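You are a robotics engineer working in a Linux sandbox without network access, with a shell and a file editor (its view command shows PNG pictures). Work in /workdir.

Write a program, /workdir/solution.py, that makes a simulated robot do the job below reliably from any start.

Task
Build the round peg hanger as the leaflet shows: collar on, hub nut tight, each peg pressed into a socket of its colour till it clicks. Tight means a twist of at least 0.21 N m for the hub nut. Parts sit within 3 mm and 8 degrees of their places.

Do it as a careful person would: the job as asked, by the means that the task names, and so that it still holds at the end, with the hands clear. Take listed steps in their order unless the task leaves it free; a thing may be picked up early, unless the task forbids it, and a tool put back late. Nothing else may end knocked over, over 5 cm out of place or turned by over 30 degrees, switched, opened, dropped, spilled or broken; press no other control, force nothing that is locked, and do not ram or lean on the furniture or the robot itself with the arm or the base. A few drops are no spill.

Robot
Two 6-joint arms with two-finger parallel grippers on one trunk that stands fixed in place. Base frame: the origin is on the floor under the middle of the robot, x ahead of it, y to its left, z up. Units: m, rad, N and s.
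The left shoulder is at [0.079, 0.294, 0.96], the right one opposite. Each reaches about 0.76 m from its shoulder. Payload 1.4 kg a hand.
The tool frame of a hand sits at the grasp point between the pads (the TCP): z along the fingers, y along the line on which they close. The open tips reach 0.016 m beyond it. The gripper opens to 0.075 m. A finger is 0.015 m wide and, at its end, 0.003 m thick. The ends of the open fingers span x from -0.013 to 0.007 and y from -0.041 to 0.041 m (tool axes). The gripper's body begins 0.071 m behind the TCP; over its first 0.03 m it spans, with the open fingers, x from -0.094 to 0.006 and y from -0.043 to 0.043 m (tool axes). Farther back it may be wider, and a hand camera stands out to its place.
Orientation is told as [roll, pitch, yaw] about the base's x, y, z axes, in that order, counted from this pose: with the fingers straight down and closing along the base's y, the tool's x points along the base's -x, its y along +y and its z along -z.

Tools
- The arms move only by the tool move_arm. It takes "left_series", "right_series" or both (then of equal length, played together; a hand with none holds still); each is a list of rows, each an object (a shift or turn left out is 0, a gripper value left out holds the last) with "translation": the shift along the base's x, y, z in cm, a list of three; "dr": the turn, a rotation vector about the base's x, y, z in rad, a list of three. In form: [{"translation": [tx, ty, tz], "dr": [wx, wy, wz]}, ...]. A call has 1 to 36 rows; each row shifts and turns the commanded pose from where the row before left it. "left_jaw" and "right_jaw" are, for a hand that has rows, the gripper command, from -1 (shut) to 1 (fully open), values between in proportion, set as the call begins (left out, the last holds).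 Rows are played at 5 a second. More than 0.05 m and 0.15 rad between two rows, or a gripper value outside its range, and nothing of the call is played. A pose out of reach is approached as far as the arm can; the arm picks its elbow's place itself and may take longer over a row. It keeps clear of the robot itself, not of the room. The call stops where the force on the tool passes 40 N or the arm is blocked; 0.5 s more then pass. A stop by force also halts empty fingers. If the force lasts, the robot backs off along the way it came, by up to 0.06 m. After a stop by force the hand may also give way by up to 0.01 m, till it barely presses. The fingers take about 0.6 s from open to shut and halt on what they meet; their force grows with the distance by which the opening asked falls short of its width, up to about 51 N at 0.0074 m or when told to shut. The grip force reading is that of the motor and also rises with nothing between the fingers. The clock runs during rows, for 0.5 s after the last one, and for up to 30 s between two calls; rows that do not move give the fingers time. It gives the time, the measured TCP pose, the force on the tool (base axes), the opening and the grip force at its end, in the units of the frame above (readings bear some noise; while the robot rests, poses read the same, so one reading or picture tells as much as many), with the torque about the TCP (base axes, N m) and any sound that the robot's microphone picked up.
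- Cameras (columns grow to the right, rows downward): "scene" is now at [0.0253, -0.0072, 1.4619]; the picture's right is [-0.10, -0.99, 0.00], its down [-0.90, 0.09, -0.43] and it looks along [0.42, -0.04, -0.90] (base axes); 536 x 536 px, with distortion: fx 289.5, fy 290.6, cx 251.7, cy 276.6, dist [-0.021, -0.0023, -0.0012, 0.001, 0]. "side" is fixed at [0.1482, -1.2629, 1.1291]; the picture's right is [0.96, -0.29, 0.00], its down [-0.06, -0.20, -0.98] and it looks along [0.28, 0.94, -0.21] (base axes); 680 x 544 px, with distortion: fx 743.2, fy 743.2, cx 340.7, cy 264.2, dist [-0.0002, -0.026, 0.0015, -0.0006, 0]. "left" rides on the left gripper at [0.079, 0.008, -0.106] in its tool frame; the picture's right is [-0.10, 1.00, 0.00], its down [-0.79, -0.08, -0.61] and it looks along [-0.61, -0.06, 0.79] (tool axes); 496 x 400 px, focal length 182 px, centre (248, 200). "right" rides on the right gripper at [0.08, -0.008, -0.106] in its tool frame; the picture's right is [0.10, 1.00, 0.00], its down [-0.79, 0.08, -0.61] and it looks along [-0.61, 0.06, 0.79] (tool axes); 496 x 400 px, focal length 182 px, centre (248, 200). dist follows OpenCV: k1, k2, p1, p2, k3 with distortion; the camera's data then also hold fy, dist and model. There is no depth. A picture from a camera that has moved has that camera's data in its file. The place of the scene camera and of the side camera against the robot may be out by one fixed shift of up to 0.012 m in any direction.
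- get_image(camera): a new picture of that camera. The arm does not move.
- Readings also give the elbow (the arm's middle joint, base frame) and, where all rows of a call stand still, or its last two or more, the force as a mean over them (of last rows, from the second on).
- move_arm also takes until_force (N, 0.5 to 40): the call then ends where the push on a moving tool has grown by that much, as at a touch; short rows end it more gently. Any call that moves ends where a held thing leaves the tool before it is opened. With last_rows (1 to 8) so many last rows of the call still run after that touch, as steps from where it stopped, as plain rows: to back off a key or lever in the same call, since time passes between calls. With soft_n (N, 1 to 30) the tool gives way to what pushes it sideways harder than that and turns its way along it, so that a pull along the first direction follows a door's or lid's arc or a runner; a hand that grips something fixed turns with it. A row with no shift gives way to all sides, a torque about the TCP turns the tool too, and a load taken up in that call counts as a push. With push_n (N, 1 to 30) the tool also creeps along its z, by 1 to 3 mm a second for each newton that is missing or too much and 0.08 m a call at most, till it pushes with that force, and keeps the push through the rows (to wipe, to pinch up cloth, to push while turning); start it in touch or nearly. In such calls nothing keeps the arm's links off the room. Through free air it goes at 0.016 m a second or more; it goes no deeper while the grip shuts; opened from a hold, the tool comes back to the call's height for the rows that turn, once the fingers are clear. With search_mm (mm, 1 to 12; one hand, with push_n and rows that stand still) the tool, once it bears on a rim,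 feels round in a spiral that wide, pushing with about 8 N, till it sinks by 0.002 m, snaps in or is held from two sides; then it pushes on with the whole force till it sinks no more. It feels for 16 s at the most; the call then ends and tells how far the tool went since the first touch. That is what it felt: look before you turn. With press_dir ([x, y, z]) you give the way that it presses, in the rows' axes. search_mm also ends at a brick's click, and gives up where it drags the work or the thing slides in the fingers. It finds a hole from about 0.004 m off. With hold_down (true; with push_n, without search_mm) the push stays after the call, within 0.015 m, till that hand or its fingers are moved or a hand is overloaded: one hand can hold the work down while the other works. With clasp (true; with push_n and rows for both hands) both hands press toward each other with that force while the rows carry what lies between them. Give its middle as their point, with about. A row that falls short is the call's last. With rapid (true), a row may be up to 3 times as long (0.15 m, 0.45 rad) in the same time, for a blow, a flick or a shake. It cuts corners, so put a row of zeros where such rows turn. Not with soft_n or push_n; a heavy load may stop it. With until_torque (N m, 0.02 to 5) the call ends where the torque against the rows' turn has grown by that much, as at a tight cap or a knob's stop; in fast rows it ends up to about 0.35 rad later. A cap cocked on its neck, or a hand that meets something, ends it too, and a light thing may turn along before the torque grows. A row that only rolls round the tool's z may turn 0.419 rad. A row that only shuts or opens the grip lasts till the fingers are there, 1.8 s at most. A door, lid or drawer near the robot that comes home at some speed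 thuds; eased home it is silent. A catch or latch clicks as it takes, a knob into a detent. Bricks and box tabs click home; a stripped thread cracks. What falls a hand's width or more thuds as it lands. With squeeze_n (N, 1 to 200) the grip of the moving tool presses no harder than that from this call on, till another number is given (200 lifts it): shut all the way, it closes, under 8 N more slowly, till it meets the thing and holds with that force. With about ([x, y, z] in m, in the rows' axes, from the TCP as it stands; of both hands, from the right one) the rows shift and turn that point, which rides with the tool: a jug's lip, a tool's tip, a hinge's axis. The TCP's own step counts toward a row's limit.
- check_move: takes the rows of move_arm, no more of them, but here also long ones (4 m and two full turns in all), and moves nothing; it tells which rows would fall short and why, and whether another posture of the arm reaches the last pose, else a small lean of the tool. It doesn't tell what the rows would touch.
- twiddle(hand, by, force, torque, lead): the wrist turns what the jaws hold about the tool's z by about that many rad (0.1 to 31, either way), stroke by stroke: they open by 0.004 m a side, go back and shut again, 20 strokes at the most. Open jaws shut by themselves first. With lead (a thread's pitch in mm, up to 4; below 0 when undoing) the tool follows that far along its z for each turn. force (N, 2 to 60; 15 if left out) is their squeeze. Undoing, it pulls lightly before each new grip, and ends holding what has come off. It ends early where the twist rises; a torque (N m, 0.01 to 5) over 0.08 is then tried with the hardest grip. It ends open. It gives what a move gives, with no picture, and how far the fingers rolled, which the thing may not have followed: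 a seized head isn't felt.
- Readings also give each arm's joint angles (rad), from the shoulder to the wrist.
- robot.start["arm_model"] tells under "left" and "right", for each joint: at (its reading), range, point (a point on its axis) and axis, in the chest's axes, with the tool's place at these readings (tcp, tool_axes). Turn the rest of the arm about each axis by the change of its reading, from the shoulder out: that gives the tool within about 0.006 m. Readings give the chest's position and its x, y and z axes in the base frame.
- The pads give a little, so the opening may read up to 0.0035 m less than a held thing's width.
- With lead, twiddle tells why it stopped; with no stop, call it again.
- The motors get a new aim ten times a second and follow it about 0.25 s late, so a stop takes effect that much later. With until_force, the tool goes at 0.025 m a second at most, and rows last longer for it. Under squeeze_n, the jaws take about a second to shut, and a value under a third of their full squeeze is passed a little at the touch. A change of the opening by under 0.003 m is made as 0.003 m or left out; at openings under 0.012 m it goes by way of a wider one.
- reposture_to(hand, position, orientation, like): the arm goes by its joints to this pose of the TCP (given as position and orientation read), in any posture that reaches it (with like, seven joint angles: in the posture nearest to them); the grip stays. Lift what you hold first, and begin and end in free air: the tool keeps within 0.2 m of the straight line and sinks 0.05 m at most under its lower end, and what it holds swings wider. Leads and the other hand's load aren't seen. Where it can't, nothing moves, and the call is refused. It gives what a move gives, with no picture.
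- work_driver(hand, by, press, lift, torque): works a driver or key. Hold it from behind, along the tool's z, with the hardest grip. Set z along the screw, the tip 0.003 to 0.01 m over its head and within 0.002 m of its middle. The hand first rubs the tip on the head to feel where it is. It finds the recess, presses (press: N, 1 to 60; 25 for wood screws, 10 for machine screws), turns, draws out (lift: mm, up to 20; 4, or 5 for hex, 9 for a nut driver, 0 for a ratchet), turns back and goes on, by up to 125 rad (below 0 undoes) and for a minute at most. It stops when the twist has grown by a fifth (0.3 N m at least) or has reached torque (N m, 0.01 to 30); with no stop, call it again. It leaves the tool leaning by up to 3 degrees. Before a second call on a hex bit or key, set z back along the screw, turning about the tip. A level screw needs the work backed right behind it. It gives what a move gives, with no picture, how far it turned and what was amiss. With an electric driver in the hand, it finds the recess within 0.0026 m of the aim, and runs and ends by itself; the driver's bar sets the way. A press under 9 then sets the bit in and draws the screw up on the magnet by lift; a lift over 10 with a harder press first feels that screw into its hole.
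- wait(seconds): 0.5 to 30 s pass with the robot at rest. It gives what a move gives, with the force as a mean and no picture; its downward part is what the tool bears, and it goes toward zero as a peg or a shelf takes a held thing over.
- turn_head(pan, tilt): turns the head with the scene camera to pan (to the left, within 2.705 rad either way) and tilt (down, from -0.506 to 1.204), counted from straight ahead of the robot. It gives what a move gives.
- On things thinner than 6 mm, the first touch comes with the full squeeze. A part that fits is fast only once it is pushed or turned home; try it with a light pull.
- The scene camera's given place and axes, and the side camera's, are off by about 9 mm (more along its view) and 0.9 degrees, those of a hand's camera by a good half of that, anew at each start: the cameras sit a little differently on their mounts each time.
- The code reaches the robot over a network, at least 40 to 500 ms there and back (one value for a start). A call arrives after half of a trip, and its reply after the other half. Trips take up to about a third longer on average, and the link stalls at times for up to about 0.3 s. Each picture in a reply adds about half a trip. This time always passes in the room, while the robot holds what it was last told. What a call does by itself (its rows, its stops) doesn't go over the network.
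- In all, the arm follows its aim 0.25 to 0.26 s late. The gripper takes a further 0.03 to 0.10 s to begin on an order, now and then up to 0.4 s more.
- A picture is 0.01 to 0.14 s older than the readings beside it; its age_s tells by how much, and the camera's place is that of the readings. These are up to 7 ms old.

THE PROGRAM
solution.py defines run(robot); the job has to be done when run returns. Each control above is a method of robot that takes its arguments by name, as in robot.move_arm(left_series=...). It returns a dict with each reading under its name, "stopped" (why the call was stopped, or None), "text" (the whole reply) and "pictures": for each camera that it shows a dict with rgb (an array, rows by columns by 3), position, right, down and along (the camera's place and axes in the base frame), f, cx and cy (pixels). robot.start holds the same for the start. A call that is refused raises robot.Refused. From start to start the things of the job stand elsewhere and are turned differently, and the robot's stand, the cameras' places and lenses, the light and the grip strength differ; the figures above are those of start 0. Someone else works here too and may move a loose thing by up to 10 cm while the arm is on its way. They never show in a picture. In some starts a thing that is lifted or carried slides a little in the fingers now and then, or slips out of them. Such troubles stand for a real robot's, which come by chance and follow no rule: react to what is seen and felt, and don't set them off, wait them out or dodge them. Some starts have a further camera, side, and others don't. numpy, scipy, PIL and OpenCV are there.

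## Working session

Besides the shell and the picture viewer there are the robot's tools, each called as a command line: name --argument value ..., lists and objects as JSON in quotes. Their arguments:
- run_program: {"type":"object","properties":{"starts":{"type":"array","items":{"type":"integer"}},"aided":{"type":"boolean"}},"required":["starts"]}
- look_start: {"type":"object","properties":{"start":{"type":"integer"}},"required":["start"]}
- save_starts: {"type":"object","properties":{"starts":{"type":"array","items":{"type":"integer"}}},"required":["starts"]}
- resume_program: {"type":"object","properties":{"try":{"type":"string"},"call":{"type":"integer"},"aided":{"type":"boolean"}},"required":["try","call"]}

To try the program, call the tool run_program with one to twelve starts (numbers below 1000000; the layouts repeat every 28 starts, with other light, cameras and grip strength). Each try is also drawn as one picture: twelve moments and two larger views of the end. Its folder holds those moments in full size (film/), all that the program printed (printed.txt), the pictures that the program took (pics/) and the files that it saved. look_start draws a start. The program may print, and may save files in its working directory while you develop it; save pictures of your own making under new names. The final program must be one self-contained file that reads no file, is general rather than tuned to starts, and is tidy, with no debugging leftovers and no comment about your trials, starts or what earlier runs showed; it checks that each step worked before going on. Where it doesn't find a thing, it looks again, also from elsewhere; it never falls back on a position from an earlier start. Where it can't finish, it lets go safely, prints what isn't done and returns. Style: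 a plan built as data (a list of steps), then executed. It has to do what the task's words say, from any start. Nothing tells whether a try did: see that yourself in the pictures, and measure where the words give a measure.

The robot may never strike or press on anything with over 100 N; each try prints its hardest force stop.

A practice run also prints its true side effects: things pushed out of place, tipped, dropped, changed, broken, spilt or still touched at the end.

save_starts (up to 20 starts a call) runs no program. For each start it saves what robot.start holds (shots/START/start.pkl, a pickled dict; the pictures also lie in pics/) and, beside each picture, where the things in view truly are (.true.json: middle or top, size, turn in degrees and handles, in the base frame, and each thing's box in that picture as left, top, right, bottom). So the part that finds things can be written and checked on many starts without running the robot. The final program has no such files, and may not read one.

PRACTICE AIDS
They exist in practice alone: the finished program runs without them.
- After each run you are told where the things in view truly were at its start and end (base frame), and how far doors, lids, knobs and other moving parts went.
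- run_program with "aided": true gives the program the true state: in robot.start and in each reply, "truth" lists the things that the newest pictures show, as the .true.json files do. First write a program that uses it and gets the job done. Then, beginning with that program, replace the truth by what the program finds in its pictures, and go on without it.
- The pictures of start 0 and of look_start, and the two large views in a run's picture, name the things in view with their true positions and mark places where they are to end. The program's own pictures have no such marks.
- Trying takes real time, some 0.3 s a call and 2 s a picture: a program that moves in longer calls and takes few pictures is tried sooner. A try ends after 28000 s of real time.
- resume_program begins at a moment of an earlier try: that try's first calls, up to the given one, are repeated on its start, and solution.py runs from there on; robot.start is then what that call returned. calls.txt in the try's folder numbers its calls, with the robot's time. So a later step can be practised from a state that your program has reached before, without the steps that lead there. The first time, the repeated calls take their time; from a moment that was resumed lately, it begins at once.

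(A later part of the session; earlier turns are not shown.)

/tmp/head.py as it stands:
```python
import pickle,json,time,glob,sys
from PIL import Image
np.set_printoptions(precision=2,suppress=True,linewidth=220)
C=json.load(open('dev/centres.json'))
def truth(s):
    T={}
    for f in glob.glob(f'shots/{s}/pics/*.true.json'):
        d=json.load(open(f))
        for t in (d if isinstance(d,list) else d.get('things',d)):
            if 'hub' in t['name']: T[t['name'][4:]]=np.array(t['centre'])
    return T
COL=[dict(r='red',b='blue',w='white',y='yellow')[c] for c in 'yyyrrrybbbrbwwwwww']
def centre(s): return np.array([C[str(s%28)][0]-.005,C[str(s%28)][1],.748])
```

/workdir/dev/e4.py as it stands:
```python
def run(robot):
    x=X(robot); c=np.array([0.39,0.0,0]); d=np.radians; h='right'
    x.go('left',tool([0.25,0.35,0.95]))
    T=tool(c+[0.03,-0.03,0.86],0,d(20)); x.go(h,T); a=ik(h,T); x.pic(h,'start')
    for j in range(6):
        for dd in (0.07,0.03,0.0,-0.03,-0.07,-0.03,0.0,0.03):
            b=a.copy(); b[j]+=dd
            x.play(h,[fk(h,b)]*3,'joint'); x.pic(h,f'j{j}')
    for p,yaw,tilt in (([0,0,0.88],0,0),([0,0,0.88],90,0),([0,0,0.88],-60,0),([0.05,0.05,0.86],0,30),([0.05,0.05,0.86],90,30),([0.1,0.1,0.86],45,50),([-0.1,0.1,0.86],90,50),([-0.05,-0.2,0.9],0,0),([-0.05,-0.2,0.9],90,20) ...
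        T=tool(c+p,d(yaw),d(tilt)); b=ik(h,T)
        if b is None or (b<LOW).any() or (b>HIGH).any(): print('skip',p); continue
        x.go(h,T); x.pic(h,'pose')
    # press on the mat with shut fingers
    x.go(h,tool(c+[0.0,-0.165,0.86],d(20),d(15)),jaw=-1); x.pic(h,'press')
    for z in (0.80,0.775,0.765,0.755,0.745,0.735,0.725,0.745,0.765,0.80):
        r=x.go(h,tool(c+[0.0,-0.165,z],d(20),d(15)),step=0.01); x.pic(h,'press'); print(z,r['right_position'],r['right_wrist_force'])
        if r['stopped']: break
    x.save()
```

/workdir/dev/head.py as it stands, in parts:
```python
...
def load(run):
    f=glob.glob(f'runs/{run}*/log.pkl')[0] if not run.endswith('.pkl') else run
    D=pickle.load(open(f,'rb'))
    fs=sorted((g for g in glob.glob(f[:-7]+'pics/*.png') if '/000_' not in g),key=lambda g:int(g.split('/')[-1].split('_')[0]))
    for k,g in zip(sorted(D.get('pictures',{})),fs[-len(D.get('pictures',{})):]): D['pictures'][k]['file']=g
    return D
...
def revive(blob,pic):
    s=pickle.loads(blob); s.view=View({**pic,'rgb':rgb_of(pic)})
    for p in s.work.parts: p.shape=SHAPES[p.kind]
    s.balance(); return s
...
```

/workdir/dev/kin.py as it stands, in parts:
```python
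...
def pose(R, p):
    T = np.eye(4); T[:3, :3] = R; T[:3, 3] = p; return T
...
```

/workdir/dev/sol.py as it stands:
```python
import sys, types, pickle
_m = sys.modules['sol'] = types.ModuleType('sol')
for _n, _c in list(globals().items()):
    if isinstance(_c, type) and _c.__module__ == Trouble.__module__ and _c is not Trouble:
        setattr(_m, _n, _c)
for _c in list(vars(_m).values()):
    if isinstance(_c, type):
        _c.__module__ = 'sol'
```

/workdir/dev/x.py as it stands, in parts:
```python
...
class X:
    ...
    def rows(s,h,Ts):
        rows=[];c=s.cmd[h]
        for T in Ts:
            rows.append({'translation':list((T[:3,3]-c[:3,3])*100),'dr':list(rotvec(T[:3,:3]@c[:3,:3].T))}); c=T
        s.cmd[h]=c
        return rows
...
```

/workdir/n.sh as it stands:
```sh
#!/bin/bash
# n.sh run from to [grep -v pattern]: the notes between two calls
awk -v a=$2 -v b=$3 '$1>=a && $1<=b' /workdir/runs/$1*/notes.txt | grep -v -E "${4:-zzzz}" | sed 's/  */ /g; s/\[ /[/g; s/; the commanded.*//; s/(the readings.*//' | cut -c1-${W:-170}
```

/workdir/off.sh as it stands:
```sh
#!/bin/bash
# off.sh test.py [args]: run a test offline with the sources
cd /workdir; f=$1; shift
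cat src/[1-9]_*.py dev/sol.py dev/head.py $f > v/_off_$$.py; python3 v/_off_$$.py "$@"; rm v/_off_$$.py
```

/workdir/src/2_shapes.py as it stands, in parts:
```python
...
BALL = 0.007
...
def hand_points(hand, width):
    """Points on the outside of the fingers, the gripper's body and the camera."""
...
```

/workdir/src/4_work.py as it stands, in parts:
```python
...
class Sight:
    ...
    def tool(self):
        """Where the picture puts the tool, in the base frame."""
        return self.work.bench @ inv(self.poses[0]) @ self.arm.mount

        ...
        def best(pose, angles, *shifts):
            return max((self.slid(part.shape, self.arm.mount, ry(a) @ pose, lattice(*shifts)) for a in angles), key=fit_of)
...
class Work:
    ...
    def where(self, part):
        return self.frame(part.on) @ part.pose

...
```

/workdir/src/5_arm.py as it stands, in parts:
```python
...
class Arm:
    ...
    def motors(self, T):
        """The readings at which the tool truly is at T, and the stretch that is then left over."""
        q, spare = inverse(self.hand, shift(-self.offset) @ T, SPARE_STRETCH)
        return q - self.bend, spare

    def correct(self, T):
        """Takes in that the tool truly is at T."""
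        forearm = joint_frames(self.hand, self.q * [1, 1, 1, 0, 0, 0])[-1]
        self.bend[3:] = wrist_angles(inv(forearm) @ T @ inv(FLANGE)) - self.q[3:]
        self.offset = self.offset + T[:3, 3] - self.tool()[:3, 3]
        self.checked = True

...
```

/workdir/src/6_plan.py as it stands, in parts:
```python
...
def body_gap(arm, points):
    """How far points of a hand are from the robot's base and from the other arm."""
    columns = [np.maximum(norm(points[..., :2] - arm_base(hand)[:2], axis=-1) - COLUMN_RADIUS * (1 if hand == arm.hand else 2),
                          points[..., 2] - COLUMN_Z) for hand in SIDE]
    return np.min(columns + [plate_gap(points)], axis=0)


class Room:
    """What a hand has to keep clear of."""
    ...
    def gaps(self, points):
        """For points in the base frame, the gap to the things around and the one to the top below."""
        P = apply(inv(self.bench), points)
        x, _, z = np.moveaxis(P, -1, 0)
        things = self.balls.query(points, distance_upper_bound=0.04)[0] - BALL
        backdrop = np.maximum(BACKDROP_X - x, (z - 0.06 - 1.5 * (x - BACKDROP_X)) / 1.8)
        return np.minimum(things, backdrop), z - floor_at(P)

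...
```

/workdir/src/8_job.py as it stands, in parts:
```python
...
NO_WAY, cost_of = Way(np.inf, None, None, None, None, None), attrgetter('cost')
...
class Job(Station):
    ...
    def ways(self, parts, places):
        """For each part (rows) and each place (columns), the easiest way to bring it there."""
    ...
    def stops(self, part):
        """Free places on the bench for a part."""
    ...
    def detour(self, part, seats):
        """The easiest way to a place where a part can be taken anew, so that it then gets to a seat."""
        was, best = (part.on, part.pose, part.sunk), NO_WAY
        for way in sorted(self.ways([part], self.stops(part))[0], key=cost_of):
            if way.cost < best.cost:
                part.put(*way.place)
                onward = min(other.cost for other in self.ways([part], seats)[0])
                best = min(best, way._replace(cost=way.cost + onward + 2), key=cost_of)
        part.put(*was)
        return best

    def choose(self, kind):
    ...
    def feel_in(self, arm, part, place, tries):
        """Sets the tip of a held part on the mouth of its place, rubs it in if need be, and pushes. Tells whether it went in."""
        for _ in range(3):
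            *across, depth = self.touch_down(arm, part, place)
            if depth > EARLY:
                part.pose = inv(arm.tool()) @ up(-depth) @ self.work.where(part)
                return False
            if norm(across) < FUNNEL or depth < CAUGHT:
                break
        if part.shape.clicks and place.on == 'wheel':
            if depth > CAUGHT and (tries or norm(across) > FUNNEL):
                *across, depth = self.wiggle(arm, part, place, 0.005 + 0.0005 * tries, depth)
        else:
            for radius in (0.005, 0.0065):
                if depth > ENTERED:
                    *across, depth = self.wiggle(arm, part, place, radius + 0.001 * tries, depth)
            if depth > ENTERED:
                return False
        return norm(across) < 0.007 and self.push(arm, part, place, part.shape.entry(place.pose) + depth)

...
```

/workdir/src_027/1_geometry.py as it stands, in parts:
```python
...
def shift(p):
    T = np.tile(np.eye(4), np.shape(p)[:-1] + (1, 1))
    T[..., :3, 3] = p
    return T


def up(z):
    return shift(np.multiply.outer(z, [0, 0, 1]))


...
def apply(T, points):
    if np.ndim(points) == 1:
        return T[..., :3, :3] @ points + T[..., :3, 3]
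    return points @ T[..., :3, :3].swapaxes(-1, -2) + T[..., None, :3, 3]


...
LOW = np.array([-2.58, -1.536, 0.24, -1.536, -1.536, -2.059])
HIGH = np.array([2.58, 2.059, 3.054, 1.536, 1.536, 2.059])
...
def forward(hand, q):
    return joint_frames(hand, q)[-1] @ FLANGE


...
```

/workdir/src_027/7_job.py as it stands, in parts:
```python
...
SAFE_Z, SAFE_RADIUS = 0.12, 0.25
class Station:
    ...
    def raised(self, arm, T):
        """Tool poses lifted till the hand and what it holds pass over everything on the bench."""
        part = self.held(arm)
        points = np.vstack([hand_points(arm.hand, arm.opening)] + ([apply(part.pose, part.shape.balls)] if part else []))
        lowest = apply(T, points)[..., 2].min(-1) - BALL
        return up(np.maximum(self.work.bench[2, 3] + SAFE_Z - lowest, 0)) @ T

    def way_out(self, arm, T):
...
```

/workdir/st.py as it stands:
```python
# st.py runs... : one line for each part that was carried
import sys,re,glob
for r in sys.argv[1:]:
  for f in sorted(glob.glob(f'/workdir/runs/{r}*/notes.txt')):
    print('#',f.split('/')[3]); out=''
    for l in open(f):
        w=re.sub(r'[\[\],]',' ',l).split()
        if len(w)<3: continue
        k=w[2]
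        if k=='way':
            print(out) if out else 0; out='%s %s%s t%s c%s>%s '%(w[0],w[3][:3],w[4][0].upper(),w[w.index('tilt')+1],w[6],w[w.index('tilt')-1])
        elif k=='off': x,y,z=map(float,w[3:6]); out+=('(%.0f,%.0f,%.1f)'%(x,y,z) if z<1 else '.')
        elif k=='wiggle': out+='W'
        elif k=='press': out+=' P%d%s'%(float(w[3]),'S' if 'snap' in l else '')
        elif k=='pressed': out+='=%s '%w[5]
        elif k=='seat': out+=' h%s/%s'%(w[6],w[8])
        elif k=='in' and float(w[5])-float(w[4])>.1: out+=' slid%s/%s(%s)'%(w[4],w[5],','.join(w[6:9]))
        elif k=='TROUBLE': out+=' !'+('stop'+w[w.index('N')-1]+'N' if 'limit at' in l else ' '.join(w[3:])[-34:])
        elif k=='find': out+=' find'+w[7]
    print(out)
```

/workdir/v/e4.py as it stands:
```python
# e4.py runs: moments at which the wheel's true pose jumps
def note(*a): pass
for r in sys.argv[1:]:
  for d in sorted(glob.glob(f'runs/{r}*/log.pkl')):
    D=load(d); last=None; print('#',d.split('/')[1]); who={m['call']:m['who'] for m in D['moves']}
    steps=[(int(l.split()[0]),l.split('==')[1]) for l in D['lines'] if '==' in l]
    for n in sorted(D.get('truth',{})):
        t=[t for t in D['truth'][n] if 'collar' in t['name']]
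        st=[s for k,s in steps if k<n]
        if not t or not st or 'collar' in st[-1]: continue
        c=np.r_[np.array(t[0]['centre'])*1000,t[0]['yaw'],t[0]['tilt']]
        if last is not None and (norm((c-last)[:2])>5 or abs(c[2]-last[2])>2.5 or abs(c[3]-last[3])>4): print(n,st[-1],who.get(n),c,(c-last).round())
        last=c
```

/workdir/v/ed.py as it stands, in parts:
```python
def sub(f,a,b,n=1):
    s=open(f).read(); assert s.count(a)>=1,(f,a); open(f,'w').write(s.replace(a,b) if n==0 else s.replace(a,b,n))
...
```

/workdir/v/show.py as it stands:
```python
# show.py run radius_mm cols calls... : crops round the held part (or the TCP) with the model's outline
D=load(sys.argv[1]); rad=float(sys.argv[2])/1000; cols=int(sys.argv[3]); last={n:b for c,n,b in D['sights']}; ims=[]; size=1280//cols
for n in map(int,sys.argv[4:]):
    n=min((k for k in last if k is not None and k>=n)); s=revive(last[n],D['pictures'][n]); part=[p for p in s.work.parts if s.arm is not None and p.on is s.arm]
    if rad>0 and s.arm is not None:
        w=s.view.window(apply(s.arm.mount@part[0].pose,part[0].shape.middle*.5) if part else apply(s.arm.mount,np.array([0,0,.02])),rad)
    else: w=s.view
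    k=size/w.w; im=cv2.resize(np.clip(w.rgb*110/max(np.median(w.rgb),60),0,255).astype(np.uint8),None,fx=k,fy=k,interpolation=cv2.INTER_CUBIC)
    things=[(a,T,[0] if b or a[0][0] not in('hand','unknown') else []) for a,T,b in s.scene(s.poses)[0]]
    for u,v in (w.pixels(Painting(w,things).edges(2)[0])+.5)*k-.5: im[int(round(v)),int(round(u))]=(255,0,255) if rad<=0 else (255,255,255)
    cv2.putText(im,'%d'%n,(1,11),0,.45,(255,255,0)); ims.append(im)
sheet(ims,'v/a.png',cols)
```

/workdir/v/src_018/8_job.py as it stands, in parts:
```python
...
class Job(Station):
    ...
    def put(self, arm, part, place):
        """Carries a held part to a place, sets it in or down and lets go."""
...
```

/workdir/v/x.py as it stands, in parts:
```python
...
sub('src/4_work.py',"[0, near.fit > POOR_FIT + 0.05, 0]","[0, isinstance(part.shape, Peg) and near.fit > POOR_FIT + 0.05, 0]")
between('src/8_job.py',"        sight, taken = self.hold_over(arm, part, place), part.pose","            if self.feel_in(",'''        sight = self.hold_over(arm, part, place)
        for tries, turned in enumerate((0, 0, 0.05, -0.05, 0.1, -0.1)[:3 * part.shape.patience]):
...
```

```bash
cd /workdir && python3 - <<'EOF'
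exec(open('v/ed.py').read())
sub('src/8_job.py','''        was, best = (part.on, part.pose, part.sunk), NO_WAY
        for way in sorted(self.ways([part], self.stops(part))[0], key=cost_of):
            if way.cost < best.cost:
                part.put(*way.place)
''','''        was, doubts, best = (part.on, part.pose, part.sunk), part.doubts, NO_WAY
        for way in sorted(self.ways([part], self.stops(part))[0], key=cost_of):
            if way.cost < best.cost:
                part.put(*way.place)
                part.doubts = 0
''')
sub('src/8_job.py','''        part.put(*was)
        return best''','''        part.put(*was)
        part.doubts = doubts
        return best''')
EOF
./off.sh v/p1_.py | grep -E "^(3|7|9|14|17|20|21|24|25) "; ./off.sh v/p2_.py | cut -c1-200; ./off.sh v/tr.py 3.5 027 | cut -c1-200 | head -30
```

```text
3 [0.39 0.  ] cL20:3 nR-15:3>nL-0:1  14.5
7 [0.39 0.  ] cL20:2 nR-90:6>nL35:2  14.2
9 [0.49 0.  ] cL20:3 nR50:5  0.5
14 [ 0.34 -0.05] cL20:2 nR-20:3>nL-0:1  13.9
17 [ 0.49 -0.1 ] cR-55:9 nR-0:0  4.4
20 [0.49 0.05] cL-30:2 nR-0:3>nR-25:1  9.1
21 [ 0.34 -0.15] cR20:2 nR65:12>nR45:2  7.7
24 [0.49 0.  ] cL30:5 nR-20:1  0.7
25 [ 0.39 -0.15] cR20:2 nR-15:5>nR-0:0  12.3
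0 0.54 -0.1 yR-45:7 bR-35:5 bL-40:5
1 0.39 -0.1 
2 0.49 0.0 yL-65f:4 bR-30:2
3 0.39 0.0 
4 0.54 0.0 rL-55:6 yR-70:13>yL-45:8 bR-45:8
5 0.39 -0.15 
8 0.39 -0.05 
12 0.44 -0.1 
13 0.44 -0.15 
14 0.34 -0.05 rL20f:5 yR5f:2 bL5f:2
15 0.49 -0.1 yR-35:5
19 0.44 0.0 
20 0.49 0.05 yL-50:3>yL-25:1 bL-45:7
21 0.34 -0.15 rR5:2 yR5f:2 bR10f:2
26 0.49 -0.05 yL-65f:4
# runs/027_start504
749 blu (-2 -2 2|1/0) (-3 -2 1|1/0) (-2 -3 0|1/0) (-2 -1 -1|0/1)
# runs/027_start507
63 nut (-0 -1 0|7/1) (1 0 -0|7/0) (0 1 0|1/0) (0 2 -0|1/0) (1 1 0|0/1)
# runs/027_start508
531 red (0 2 -0|0/1) (-3 4 -1|1/0) (-0 1 1|1/0) (-0 1 1|1/1) (0 1 1|1/0)
# runs/027_start509
# runs/027_start511
# runs/027_start513
67 nut (1 5 -0|98/89) (1 3 1|98/90) (1 -1 1|2/2) (0 -1 1|3/1) (-0 -1 1|3/1)
540 yel (-5 -4 2|2/0) (-4 -0 2|1/1) (-2 1 2|1/0) (-1 0 1|2/1) (0 2 -0|0/1)
# runs/027_start518
59 nut (0 2 -1|5/1) (0 3 -1|4/0) (-0 0 0|1/1) (-1 0 0|0/0) (-0 -0 0|1/1)
# runs/027_start519
896 blu (-2 -3 2|2/1) (-3 -2 3|1/0) (-3 -2 2|1/0) (-3 -2 2|1/0) (-3 -2 2|1/0)
# runs/027_start524
740 blu (-2 -4 2|2/1) (-4 -3 4|2/1) (-3 -3 4|1/1) (-4 -3 3|1/1) (-1 1 -0|1/1)
# runs/027_start525
# runs/027_start529
56 nut (-1 3 1|85/91) (-1 1 -1|84/91) (-1 -0 0|1/2) (-1 0 1|1/0) (-0 -0 1|1/1)
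# runs/027_start530
375 red (4 4 -4|1/1) (-5 1 2|2/0) (-6 1 3|1/0) (-1 1 0|3/2) (-6 1 2|2/1)
165 median [0.07 0.2  0.15 1.   0.41] mad [0.58 0.95 0.46 0.   0.28]
```

```bash
cd /workdir && ./n.sh 027_start508 118 140 | cut -c1-140; echo; ./n.sh 027_start508 545 566 | cut -c1-140; echo;  ./n.sh 027_start513 44 58 | cut -c1-200; echo; ./n.sh 027_start518 488 497 | cut -c1-200; ./n.sh 027_start518 538 545 | cut -c1-200;  ./n.sh 027_start518 710 717 | cut -c1-200; ./n.sh 027_start519 657 664 | cut -c1-200
```

```text
118 194 nudge [1.2 -2.5 3.5] -> [0.1 -0.3 3.4]
119 195 nudge [0.1 -0.3 3.4] -> [1.4 -0.9 3.4]
120 195 nudge [1.4 -0.9 3.4] -> [1.4 -0.9 3.7]
121 196 nudge [1.4 -0.9 3.7] -> [1.6 -1.5 3.8]
122 197 nudge [1.6 -1.5 3.8] -> [-0.4 -0.2 -1.1]
123 198 stroke z 33.69 width 26.4
124 202 free -1.5647166880240304 0.14
128 208 look 0 [300 1044 44] [329 1203 56] jump [-0.2 0.1 0.2] wheel [-2.7 2.5 22.3] [-0. -0. 0.1 0. -0. -0. ]
129 210 nudge [1.9 -0.8 5.1] -> [0. -0.4 2.5]
130 210 nudge [0. -0.4 2.5] -> [1. -1.8 1.9]
131 211 nudge [1. -1.8 1.9] -> [-1.7 1.3 -1.7]
132 212 nudge [-1.7 1.3 -1.7] -> [5.4 -3.1 8.6]
133 213 nudge [5.4 -3.1 8.6] -> [5.5 -4.1 8.8]
133 213 TROUBLE something keeps the left hand from its place
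135 216 strokes right 1.5717197494759254 -0.4282802505240746 30.000000000000018
138 229 look 0 [264 884] [285 955] jump [-0.7 -2. 0.2] wheel [-2.9 2.2 21.1]
140 231 look 0 [252 1064] [262 1234] jump [0.9 -0.5 0.1] wheel [-3. 2.4 20.7]

545 758 reply move_arm {'heard': 'snap'}
545 758 press 14.0 snap [-1.9, 0.6, 1.4]
548 761 look 0 [542 405] [865 523] jump [1.1 3.2 -1. ] wheel [-2.9 6.8 -6.7]
548 761 seat red 8 high 2.0 fit 0.73
548 761 == yellow peg 1
548 761 way yellow left cost 8.1 [-75. -222. 12.] to bench None tilt 70 hold [-1. 0. 45.2]
550 765 look 0 [383 53] [446 64] jump [-0.8 -2.9 -5.4] wheel [-3.5 5.7 -1.6]
552 767 look 0 [593 130] [740 230] jump [-1.2 -0.5 0.6] wheel [-4.1 5.5 1.3]
554 770 nudge [1. -2.3 0.7] -> [-0.1 0.2 -1.1]
556 771 look 0 [353 38] [575 111] jump [1.4 0.9 -0.2] wheel [-3.9 6. -3. ]
556 771 look 1 [353 38] [575 111] jump [1.4 0.9 -0.2] wheel [-3.9 6. -3. ]
556 771 look 2 [338 37] [579 113] jump [1.5 0.9 -0.2] wheel [-2.8 5.8 -2.9]
556 771 grip width 12.5 [0.6 0.1 -0.7 -3.6 -19.9 1.4]
559 778 look 0 [0 1] [93 55] jump [3.2 3.8 0. ] wheel [-3.9 6. -3.2]
559 778 look 1 [11 5] [276 136] jump [-0.2 -7.3 -25. ] wheel [-4. 6. -1.9]
559 778 look 2 [2 10] [274 100] jump [-4.8 -8.2 -8.5] wheel [22. -38.1 -484.6]
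559 778 TROUBLE the left camera does not make out the work
561 781 way yellow left cost 0.0 [42.4 0.2 16.6] to wheel 6 tilt 69 hold [-0.2 -0.2 45.5]
564 785 look 0 [37 17] [101 186] jump [-15.3 -4.3 -16.4] wheel [-3.9 5.6 -4.9]
564 785 look 1 [173 108] [178 140] jump [0.5 1.1 9.5] wheel [-3.2 5.6 -2.3]
566 788 look 0 [308 324] [323 441] jump [0.6 1.7 0.4] wheel [-3.5 6.1 -1.1]
566 788 in hand 0.83 0.85 [-1. 1. -50.] aside -0.2

 44 81 look 0 [727 717] [841 896] jump [0. 0.3 0.9] wheel [-2.3 0.5 -0.1]
 44 81 seat collar 0 high -0.8 fit 0.58
 44 81 == hub nut on
 46 86 head [545 207] [640 349] wheel [-1.4 0.4 3.1]
 48 91 look 0 [220 197] [254 254] jump [5.7 -2.5 -1.2] wheel [-2. -0. -2.7]
 48 91 find nut [-168. -296.] fit 0.65 [-171.6 -296. 6. ] axis [-100. 2.5 -0.1]
 50 98 look 0 [445 176] [537 218] jump [-3.5 0.4 -0.4] wheel [-2.7 0.8 3. ]
 50 98 find nut [-168. -296.] fit 0.56 [-170.4 -296.2 5.7] axis [-99.2 0. 12.5] two
 50 98 way nut right cost 3.9 [-162.5 -296.2 4.7] to wheel 1 tilt 45 hold [4.9 0. 15.9]
 52 106 look 0 [324 297] [615 516] jump [5. 2.1 -0.9] wheel [0.7 0.7 -7.3]
 52 106 look 1 [324 293] [602 504] jump [5.1 2.2 -1.1] wheel [0.6 0.8 -7.3]
 52 106 again fit 0.47 [3. -0.2 0. ]
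 53 109 reply move_arm {'right hand out of reach, approached as far as the arm can': "row 6 (row 6: the arm would meet the robot's body; short by 0.013 m and 0.0 rad)"}
 53 109 TROUBLE right hand out of reach, approached as far as the arm can
 56 114 way nut right cost 6.7 [-159.5 -296.4 4.7] to bench None tilt 65 hold [6.3 0. 14. ]
 58 125 look 0 [388 377] [571 539] jump [-2.9 -0.1 -0.9] wheel [-1.6 0.5 -1. ]
 58 125 again fit 0.57 [-2.5 -0.5 0. ]

488 888 look 0 [140 509] [146 705] jump [2.3 -9.4 -3.9] wheel [-35.9 1.2 -58.9]
490 890 look 0 [59 472] [72 640] jump [-0.9 -1.3 -0.5] wheel [-36.4 1.2 -57.1]
490 890 in hand 0.19 0.43 [-7.1 10.7 895. ] aside 0.0
492 894 look 0 [57 485] [59 660] jump [0.4 -0.2 0.1] wheel [-36.7 1.2 -55.3]
492 894 off [32.4 5.8 0.9] lean [-0.3 -1.2]
493 896 reply move_arm {'right hand out of reach, approached as far as the arm can': "row 1 (row 1: the arm would meet the robot's body; short by 0.008 m and 0.0 rad)"}
493 896 TROUBLE right hand out of reach, approached as far as the arm can
496 900 way red right cost 6.8 [-32.3 0.5 38.3] to bench None tilt 36 hold [0.5 -3.3 50. ]
538 963 look 0 [188 24] [226 38] jump [0.4 -0.4 -0.2] wheel [-44. 8. -55.2]
538 963 off [2.7 2.6 1.7] lean [0.6 0.3]
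540 964 look 0 [190 26] [227 39] jump [0.3 0.3 0.4] wheel [-44. 8.1 -54.3]
540 964 off [2.7 2.5 2.2] lean [0.7 0.3]
542 966 look 0 [188 22] [228 38] jump [-0.1 -0.1 -0.3] wheel [-44. 8.2 -54.1]
542 966 off [1.8 1.3 2.1] lean [0.8 0.5]
543 968 reply move_arm {'right hand out of reach, approached as far as the arm can': "row 1 (row 1: the arm would meet the robot's body; short by 0.005 m and 0.017 rad)"}
543 968 TROUBLE right hand out of reach, approached as far as the arm can
710 1207 look 0 [114 2] [137 4] jump [-0.2 -0.4 -0.6] wheel [-44.4 4.6 -65.1]
710 1207 off [3.4 5.2 4.4] lean [-0.1 -0.2]
712 1209 look 0 [112 3] [130 6] jump [0.1 0.6 0.3] wheel [-44.5 4.1 -66.3]
712 1209 off [2. 3.8 5. ] lean [0.3 0.1]
714 1211 look 0 [72 0] [87 0] jump [0.7 -0.7 1.8] wheel [-44.5 4.1 -66.3]
714 1211 off [-1.5 -0.9 0.9] lean [1.8 1.3]
714 1211 wiggle
715 1214 reply move_arm {'right hand out of reach, approached as far as the arm can': "row 9 (row 9: the arm would meet the robot's body; short by 0.003 m and 0.0 rad)"}
715 1214 TROUBLE right hand out of reach, approached as far as the arm can
657 842 look 0 [136 347] [144 423] jump [-0.1 -0.9 -0.8] wheel [-0.5 -2.2 -112.5]
657 842 off [0.2 1.6 -1.7] lean [1.1 0.2]
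659 843 look 0 [111 386] [121 456] jump [-0.2 1. 4. ] wheel [-0.4 -2. -109. ]
659 843 off [4.3 0.2 19.9] lean [-0.8 0.5]
661 845 look 0 [111 373] [119 451] jump [0.8 -4.9 -0.8] wheel [-0.4 -2. -108.5]
661 845 off [5.2 -1.9 22.7] lean [-0.3 0.2]
662 846 reply move_arm {'right hand out of reach, approached as far as the arm can': 'row 1 (row 1: the arm is stretched; short by 0.009 m and 0.035 rad)'}
662 846 TROUBLE right hand out of reach, approached as far as the arm can
```

```bash
cd /workdir && ./off.sh v/e4.py 027 2>&1 | cut -c1-220 | head -40; python3 st.py 027_start518 | cut -c1-260
```

```text
# 027_start504
42  hub nut on glide [539. -99. 768.  11.   0.] [  80. -169.   12.  -97.    0.]
# 027_start507
44  hub nut on glide [ 389.    0.  768. -131.    0.] [-148. -184.   12.    1.    0.]
# 027_start508
48  hub nut on glide [ 536.    2.  768. -138.    0.] [ 108. -166.   12.  -48.    0.]
# 027_start509
43  hub nut on glide [ 390. -150.  768. -160.    0.] [ 119. -222.   12. -139.    0.]
# 027_start511
45  hub nut on glide [390.  -1. 768. -79.   0.] [ 112. -169.   12.   11.    0.]
80  hub nut on press [381.  -5. 769. -78.   1.] [-6. -3.  1.  1.  1.]
# 027_start513
45  hub nut on glide [488.   0. 768. 124.   0.] [ -86. -171.   12.  281.    0.]
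# 027_start518
42  hub nut on glide [340. -49. 768. 105.   0.] [ 125. -174.   12.   10.    0.]
487  red peg 4 glide [303. -41. 768. 102.   0.] [-18.   8.   0.   3.   0.]
# 027_start519
40  hub nut on glide [ 490. -100.  768.   19.    0.] [ 112. -179.   12.  -50.    0.]
606  red peg 3 touch_down [ 490. -102.  768.   13.    0.] [ 0.  1. -3.  0. -1.]
# 027_start524
43  hub nut on glide [489.  51. 768.  90.   0.] [ 111. -167.   12.  180.    0.]
# 027_start525
43  hub nut on glide [ 341. -150.  768.   49.    0.] [ 113. -168.   12.  139.    0.]
# 027_start529
41  hub nut on glide [ 390. -151.  768.   49.    0.] [ 112. -169.   12.  139.    0.]
# 027_start530
41  hub nut on glide [ 489.  -49.  768. -140.    0.] [ 111. -167.   12.  -50.    0.]
# 027_start518
 find0.88 find0.87
16 colR t20 c1.6>0 ..(-1,-1,-6.4) P3(-0,-0,-32.0)=-0.5  h-0.8/0.48 find0.69 find0.69
47 nutR t15 c2.7>None  find0.95 find0.94
70 nutR t0 c0.3>1 .(-0,0,-2.6)W(1,0,-8.3) P3(1,0,-8.3)=0.2  h-0.6/0.64
213 whiR t20 c0.3>19 ......(-2,-2,-0.5) P14S h0.8/0.63
245 whiL t20 c0.3>14 ..(0,-1,-1.7) P14S h3.2/0.54
270 whiL t10 c0.0>15 ..(1,-2,-0.9) P14S h3.2/0.49
295 whiR t5 c0.4>18 ...(-1,-0,-0.4) P14S h0.8/0.60
322 whiR t5 c0.6>17 .(-1,-0,-1.6) P14S h2.8/0.68
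344 whiL t5 c1.2>16 ..(1,-2,-0.5) P14S h2.8/0.62
368 redL t25 c0.0>2 ..(0,-1,-0.6) P14S h1.2/0.69
391 redL t5 c0.1>5 ..(-0,0,-1.6) P14S h0.8/0.70
417 redR t20 c1.3>11 ......(-1,-1,-1.4) P14S h-0.8/0.81
452 redR t35 c7.3>None ..(-0,-1,-4.1) P3(-0,-1,-9.9)=0.1 
476 redR t35 c3.9>8  slid0.19/0.43(-7.1,10.7,895.)(32,6,0.9) !h approached as far as the arm can
496 redR t36 c6.8>None .(0,0,-2.1)W(1,1,-6.2) P3(0,0,-10.2)=-0.2 
511 redR t0 c7.4>8 ....(2,3,0.7).... !h approached as far as the arm can
546 redR t0 c8.9>None ....(-0,0,-5.6) P3(0,1,-10.0)=-0. 
565 redR t5 c10.8>8 ..(-0,-1,-2.3) P14S h-0.8/0.01
589 yelR t20 c0.0>3 .(-1,0,-1.5) P14S h1.2/0.67
612 yelR t5 c0.1>12 .(-0,1,-0.7) P14S h1.6/0.78
633 yelR t0 c1.1>6 ...(-0,-1,-1.7) P14S h0.8/0.75
659 yelR t0 c4.5>9  slid0.08/0.19(-11.,3.6,-435.)..(3,2,0.4).....(-0,-0,0.4) P14(-1,2,-0.6)=9.4 ..(0,-2,0.5)W(1,-2,-0.2) P14(1,-1,-0.2)=9.8 ..(-2,-1,0.9)W !h approached as far as the arm can
718 yelR t2 c10.3>None ..(-3,1,-5.0) P3(-2,0,-11.7)=-1.7 
733 yelR t0 c8.8>9 ...(0,-0,0.7) P14S h2.0/0.14
759 bluR t20 c0.0>13 ...(1,1,-0.5) P14S h1.2/0.77
786 bluL t20 c0.3>4 .(1,0,-1.1) P14S h0.4/0.69
809 bluR t5 c1.1>10 .(-0,0,-1.8) P14S h1.2/0.68
834 bluL t5 c8.4>7 ....(-0,1,-0.4) P14S h3.2/0.30
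```

```bash
cd /workdir && ./n.sh 027_start518 70 212 | grep -E "look|head|strokes" | sed 's/.*wheel//' | cut -c1-22 | tr '\n' ' '; echo; ./n.sh 027_start518 417 490 "nudge|off" | cut -c1-130; ./off.sh v/show.py 027_start518 0 3 482 484 486 488 490 492
```

```text
 [0.9 0.2 -2.6]  [0.6 0.2 -1.1]  [0.6 0.5 -1.5]  [0.6 0.3 -1.2]  [0.3 0.2 -0.1]  [0.3 0.2 -0.9]  [0.3 0.2 -1.2]  [0.3 0.2 -1.5]  [-2.2 0.3 41.6]  [-2.2 0.3 40.1]  [-1.8 1.2 42.6]  95 224 strokes right   [-2.4 1.4 44.5]  [-2.3 1. 44.5]  [-2.7 1. 43.2] [-0. 0  [-3.6 0.3 38.8] [0. -  [-4.3 -0.4 38.1] [0.   [-5.3 -0.8 29.1] [0.   [-6.8 -1. 20.3] [-0.   [-7.2 -0.9 17.5] [-0.  [-9.2 -1. 4.5] [0. -0  [-10.5 -0.6 -7.3] [0.  [-11.8 -0.4 -17.9] [-  [-14. 0.3 -33.6] [-0.  [-16.1 0.6 -47.9] [0.  [-15.7 0.9 -48.1] [-0  [-19.1 0.8 -94.7] [0.  [-19. 1.3 -99.6]  [-19. 1.2 -100.1] [0. 
417 772 look 0 [679 575] [767 776] jump [-0.1 -0.3 -0.7] wheel [-19. 0.2 -96.5]
417 772 seat red 5 high 0.8 fit 0.70
417 772 == red peg 3
417 772 way red right cost 1.3 [-75. 222. 12.] to wheel 11 tilt 20 hold [-0. -2.8 47. ]
420 784 look 0 [605 0] [637 0] jump [0.8 -1.3 -4.5] wheel [-19. 0.2 -96.5]
422 787 look 0 [599 0] [621 0] jump [-0.9 -0.2 0.3] wheel [-19. 0.2 -96.5]
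428 794 look 0 [550 4] [578 5] jump [0.3 -0.5 -0.2] wheel [-19.1 0.4 -95.5]
428 794 grip width 11.2 [-2.6 0.2 -3. 9.9 -10. -2.7]
431 801 look 0 [181 417] [187 522] jump [-0.6 4.7 5.2] wheel [-19. 0.4 -97. ]
433 804 look 0 [357 388] [382 483] jump [0.4 -0.3 0.4] wheel [-19.1 0.6 -97. ]
433 804 in hand 0.64 0.72 [-14.5 13. 245. ] aside 1.2
435 806 look 0 [349 388] [387 482] jump [0.5 -1. 0. ] wheel [-19. 0.7 -98.3]
437 808 look 0 [355 379] [386 481] jump [-0.1 0.4 -0.1] wheel [-19.1 0.6 -97.4]
439 810 look 0 [356 378] [388 474] jump [-0.1 0.3 0. ] wheel [-19.1 0.6 -97.3]
441 811 look 0 [360 375] [384 482] jump [-0.1 0.1 0. ] wheel [-19. 0.6 -97.7]
443 813 look 0 [350 382] [387 473] jump [-0.2 0.2 0. ] wheel [-19. 0.6 -97.7]
445 815 look 0 [353 374] [386 473] jump [0.1 -0. 0. ] wheel [-19.1 0.6 -97.5]
447 817 look 0 [364 371] [393 464] jump [0.4 0. 0.3] wheel [-19.1 0.6 -97.6]
449 822 reply move_arm {'heard': 'snap'}
449 822 press 14.0 snap [-2.9, -0.5, 2.0]
452 824 look 0 [323 383] [353 473] jump [-0.2 -0.5 -0.9] wheel [-19. 0.6 -97.5]
452 824 seat red 11 high -0.8 fit 0.81
452 824 == red peg 4
452 824 way red right cost 7.3 [-75. 277. 12.] to bench None tilt 35 hold [-0. -2.5 46.3]
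454 830 look 0 [619 0] [640 0] jump [5.4 -4.7 -7.4] wheel [-19. 0.6 -97.5]
456 832 look 0 [695 0] [712 0] jump [0.7 -1.2 -0.3] wheel [-19. 0.6 -97.5]
460 837 look 0 [611 0] [648 0] jump [-0.1 -0.3 0.5] wheel [-19. 0.6 -97.5]
460 837 grip width 11.0 [-0.6 -0.2 1.5 6.8 -6.8 10.9]
464 849 look 0 [390 0] [448 0] jump [-0.8 9.5 3.6] wheel [-19. 0.6 -97.5]
466 852 look 0 [593 0] [658 0] jump [-0.2 -0.1 0.4] wheel [-19. 0.6 -97.5]
466 852 in hand 0.81 0.87 [-7.1 8.8 95. ] aside 1.5
468 855 look 0 [566 0] [638 0] jump [-0.1 -1.2 0.3] wheel [-19. 0.6 -97.5]
470 856 look 0 [558 0] [630 0] jump [-0.3 -0.9 -0.4] wheel [-19. 0.6 -97.5]
472 859 look 0 [576 0] [643 0] jump [0.7 0.8 0.4] wheel [-19. 0.6 -97.5]
473 862 press 3.0 [-0.3, -1.3, 1.3]
474 862 look 0 [546 0] [632 0] jump [-0.4 -0.5 -0.1] wheel [-19. 0.6 -97.5]
474 862 pressed [-0.4 -0.8 0.1]
476 866 way red right cost 3.9 [85. -332. 12.] to wheel 8 tilt 35 hold [-0. -2.5 49.7]
478 870 look 0 [687 152] [742 166] jump [0.8 0.2 -1.7] wheel [-19.2 0.7 -97. ]
480 872 look 0 [888 38] [973 38] jump [0.1 0.6 0.5] wheel [-19.4 0.5 -98.3]
485 878 look 0 [944 0] [1007 0] jump [0.1 0.1 -0.3] wheel [-19.4 0.5 -98.3]
485 878 grip width 11.0 [-0.9 0.4 -0.3 3.7 -23.1 -5.7]
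488 888 look 0 [140 509] [146 705] jump [2.3 -9.4 -3.9] wheel [-35.9 1.2 -58.9]
490 890 look 0 [59 472] [72 640] jump [-0.9 -1.3 -0.5] wheel [-36.4 1.2 -57.1]
490 890 in hand 0.19 0.43 [-7.1 10.7 895. ] aside 0.0
```

View /workdir/v/a.png

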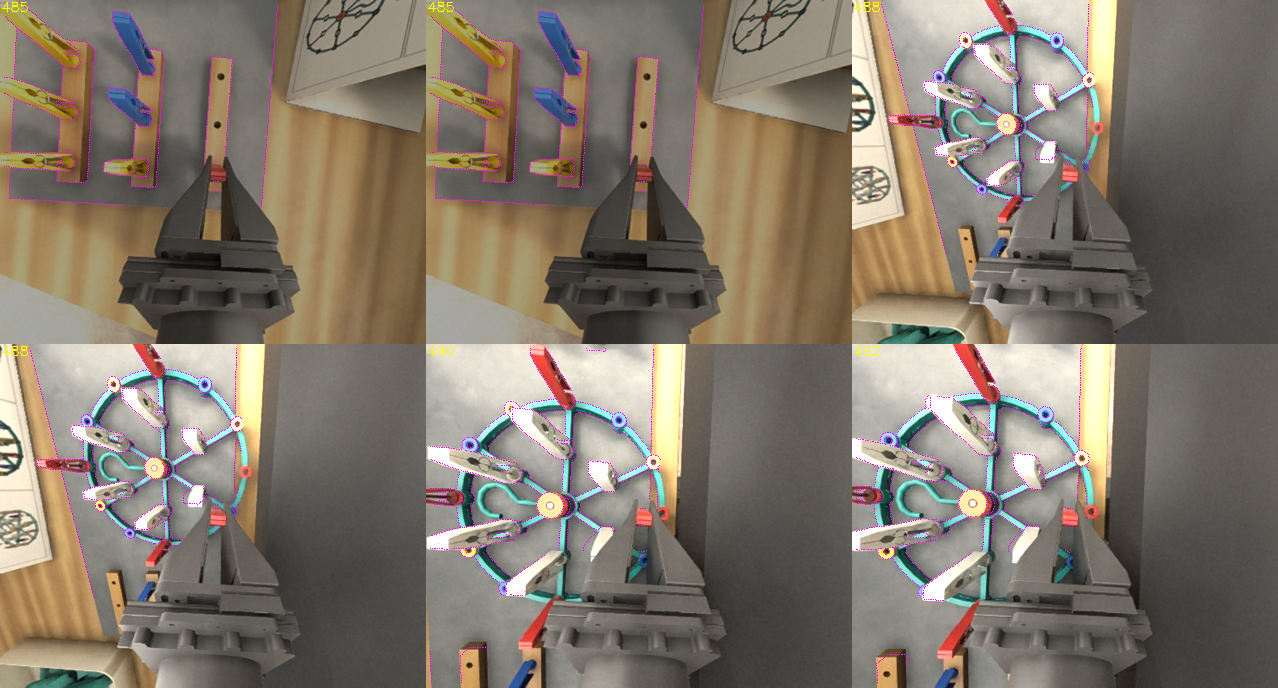

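```bash
cd /workdir && cat > v/h3.py <<'EOF'
def note(*a): pass
np.set_printoptions(precision=0,suppress=True,linewidth=220)
D=load(sys.argv[1]); c=int(sys.argv[2])
last={n:b for c_,n,b in D['sights']}; n=max(k for k in last if k is not None and k<=c)
s=revive(last[n],D['pictures'][n]); arm=s.arm; W=s.work; arm.correct(s.tool()); part=min(W.parts,key=lambda p:norm(W.where(p)[:3,3]-arm.tool()[:3,3]) if p.on else 9); room=Room(W,part); held=inv(arm.tool())@W.where(part)
for m in D['moves']:
    if c-1<=m['call']<=c:
        print(m['call'],m['who'],len(m['aims']),m['force'])
        for q in list(m['aims'][::2])+[m['q']]:
            T=arm.tool(q); H=np.vstack([hand_points(arm.hand,m['width']),apply(held,part.shape.balls)]); P=apply(T,H); g,f=room.gaps(P); g=room.balls.query(P)[0]-BALL
            print('  tcp',T[:3,3]*1000,'q',np.degrees(q),'gap %.0f'%(g.min()*1000),H[g.argmin()]*1000,'low %.0f'%(f.min()*1000),'body %.0f'%(1000*body_gap(arm,P).min()))
EOF
./off.sh v/h3.py 027_start518 487 | sed 's/  */ /g'; sed -n 485,489p runs/027_start518/calls.txt
```

```text
486 glide 3 [3.6, -1.6, -3.2]
 tcp [ 430. -382. 819.] q [-31. 52. 81. 67. 32. -53.] gap 6 [-35. 0. 42.] low 18 body 218
 tcp [ 430. -382. 834.] q [-31. 51. 81. 69. 32. -53.] gap 20 [-35. 0. 42.] low 32 body 217
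 tcp [ 427. -382. 830.] q [-31. 51. 81. 69. 32. -53.] gap 17 [-35. 0. 42.] low 28 body 216
487 glide 20 [1.9, 4.1, 1.6]
 tcp [ 429. -382. 852.] q [-31. 49. 80. 72. 32. -53.] gap 39 [-35. 0. 42.] low 51 body 217
 tcp [ 429. -382. 914.] q [-31. 44. 74. 83. 32. -53.] gap 85 [-35. 0. 42.] low 113 body 216
 tcp [ 425. -358. 923.] q [-26. 44. 71. 87. 30. -50.] gap 90 [-35. 0. 42.] low 122 body 220
 tcp [ 417. -303. 923.] q [-17. 44. 70. 90. 26. -44.] gap 84 [-35. 0. 42.] low 122 body 222
 tcp [ 393. -236. 923.] q [ -3. 44. 68. 93. 20. -35.] gap 74 [-35. 0. 42.] low 122 body 196
 tcp [ 351. -169. 923.] q [ 15. 45. 67. 96. 13. -23.] gap 63 [-35. 0. 42.] low 122 body 171
 tcp [ 301. -116. 924.] q [ 33. 46. 66. 99. 6. -11.] gap 31 [-35. 0. 42.] low 123 body 121
 tcp [255. -82. 923.] q [ 49. 46. 67. 101. -0. -0.] gap 30 [-35. 0. 42.] low 122 body 75
 tcp [222. -60. 923.] q [ 61. 47. 67. 101. -5. 8.] gap 49 [-35. 0. 42.] low 122 body 49
 tcp [197. -44. 924.] q [ 69. 48. 67. 102. -8. 13.] gap 74 [-35. 0. 42.] low 122 body 30
 tcp [216. 2. 887.] q [69. 47. 67. 87. -9. 13.] gap 45 [-26. 0. 36.] low 88 body 32
485 878.5 s get_image
486 880.2 s move_arm
487 887.6 s move_arm
488 887.9 s get_image
489 890.5 s move_arm
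```

```bash
cd /workdir && cat > v/h4.py <<'EOF'
np.set_printoptions(precision=0,suppress=True,linewidth=220)
for r in sorted(sum((glob.glob('runs/%s*/log.pkl'%a) for a in sys.argv[1:]),[])):
    D=pickle.load(open(r,'rb')); out=''
    for m in D['moves']:
        A=m['aims']; Cl=np.clip(A,LOW+.02,HIGH-.02); e=np.abs(A-Cl)
        if e.max()>.02:
            d=(forward(m['hand'],Cl)-forward(m['hand'],A))[:,:3,3]*1000; k=norm(d,axis=1).argmax()
            out+=' %d:J%d %.0f/%.0f'%(m['call'],e.max(0).argmax()+1,norm(d[k]),d[:,2].min())
    print(r[14:-8],out[:330])
EOF
./off.sh v/h4.py 025 027
```

```text
168  73:J4 7/-0
172 
175  677:J4 8/-4 686:J4 41/-18
191  87:J4 14/0
205  99:J4 18/-0 226:J4 15/-0
210  51:J4 7/-5 64:J4 12/-9 379:J4 6/-2 485:J4 32/-14 557:J4 14/-4 681:J4 5/-2
216 
221 
385 
413  429:J4 16/-1
504  102:J4 15/-1
507  522:J4 15/-0
508 
509 
511  25:J4 6/-0 64:J4 9/-2 505:J4 8/-0
513  119:J4 7/-0
518  487:J4 63/-41 489:J4 5/-3 491:J4 5/-4 493:J4 6/-4 495:J4 75/-43 497:J4 17/-7 498:J4 28/-10
519 
524 
525 
529 
530  72:J4 14/-0
```

```bash
cd /workdir && python3 - <<'EOF'
exec(open('v/ed.py').read())
sub('src/5_arm.py','''    def correct(self, T):''','''    def eased(self, T):
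        """Tool poses turned about the TCP as far as the joints' limits ask."""
        for _ in range(3):
            near = self.tool(np.clip(self.motors(T)[0], LOW + 0.05, HIGH - 0.05))
            T = shift((T - near)[..., :3, 3]) @ near
        return T

    def correct(self, T):''')
sub('src/7_job.py','''        lowest = apply(T, points)[..., 2].min(-1) - BALL
        return up(np.maximum(self.work.bench[2, 3] + SAFE_Z - lowest, 0)) @ T
''','''        for _ in range(3):
            T = arm.eased(T)
            lowest = apply(T, points)[..., 2].min(-1) - BALL
            T = up(np.maximum(self.work.bench[2, 3] + SAFE_Z - lowest, 0)) @ T
        return T
''')
EOF
cat > v/h5.py <<'EOF'
np.set_printoptions(precision=1,suppress=True,linewidth=220)
for r in sorted(glob.glob('runs/027*/log.pkl')):
    D=pickle.load(open(r,'rb')); last={n:b for c,n,b in D['sights']}; M=D['moves']; rows=[]
    for i,m in enumerate(M[:-1]):
        if m['who']=='grip' and M[i+1]['who']=='press' and len(M[i+1]['aims'])>15:
            n=max(k for k in last if k is not None and k<m['call']); n2=min(k for k in last if k is not None and k>m['call'])
            s,s2=pickle.loads(last[n]),pickle.loads(last[n2]); arm=s.arm; arm.correct(s.tool()); nut=s.work.parts[1]
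            T=arm.tool(m['q0']); hub=(s.work.bench@s.poses[1])[:3,3]+[0,0,nut.pose[2,3]+.013]; y=T[:3,1]*np.sign(T[0,1])
            miss=(apply(T,np.array([0,0,.007]))-hub); d=(s2.poses[1]-s.poses[1])[:3,3]
            rows.append(np.r_[y[:2],miss[:2]*1000,(arm.tool(m['q'])-T)[:2,3]*1000,d[:2]*1000])
    if rows: rows=np.array(rows); print(r[14:-8],len(rows),'closing',rows[:,:2].mean(0),'miss',rows[:,2:4].mean(0),'grip moved',rows[:,4:6].mean(0),'wheel',rows[:,6:].mean(0),'sd',rows[:,6:].std(0),'slope x %.2f'%np.polyfit(rows[:,2],rows[:,6],1)[0])
EOF
./off.sh v/h5.py
```

```text
504 12 closing [1.  0.2] miss [-0.2  0.3] grip moved [0.3 0. ] wheel [-0.5  0.3] sd [1.1 0.5] slope x 1.02
507 10 closing [0.6 0.8] miss [-0.1  0.2] grip moved [0.3 0.2] wheel [-0.3 -0. ] sd [0.5 0.4] slope x 0.36
508 17 closing [ 0.8 -0.3] miss [0.3 0. ] grip moved [ 0.2 -0. ] wheel [-0.   0.1] sd [0.5 0.5] slope x 0.57
509 9 closing [0.8 0.5] miss [0.1 0.3] grip moved [0.3 0.3] wheel [-0.6  0.1] sd [0.6 0.2] slope x 0.55
511 10 closing [0.6 0.8] miss [-0.1  0.2] grip moved [0.  0.1] wheel [0.1 0.3] sd [0.3 0.4] slope x 0.27
513 11 closing [0.9 0.5] miss [-0.3  0.2] grip moved [0.3 0.2] wheel [-0.7 -0.5] sd [0.8 0.4] slope x 0.53
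518 10 closing [0.7 0.8] miss [-0.  0.] grip moved [0.1 0.2] wheel [-1.3 -0. ] sd [0.6 0.4] slope x 0.16
519 10 closing [0.8 0.6] miss [-0.1 -0.2] grip moved [0.3 0.3] wheel [-0.5 -0.4] sd [0.5 0.2] slope x 0.44
524 10 closing [ 0.9 -0.4] miss [ 0.4 -0.2] grip moved [-0.2  0.2] wheel [ 0.2 -0.1] sd [0.3 0.2] slope x 0.18
529 10 closing [0.8 0.5] miss [0.2 0.2] grip moved [ 0.4 -0. ] wheel [-0.  -0.1] sd [0.3 0.2] slope x 0.32
530 10 closing [0.8 0.6] miss [-0.1  0.1] grip moved [0.1 0.5] wheel [-0.6  0.3] sd [1.  0.6] slope x 1.09
```

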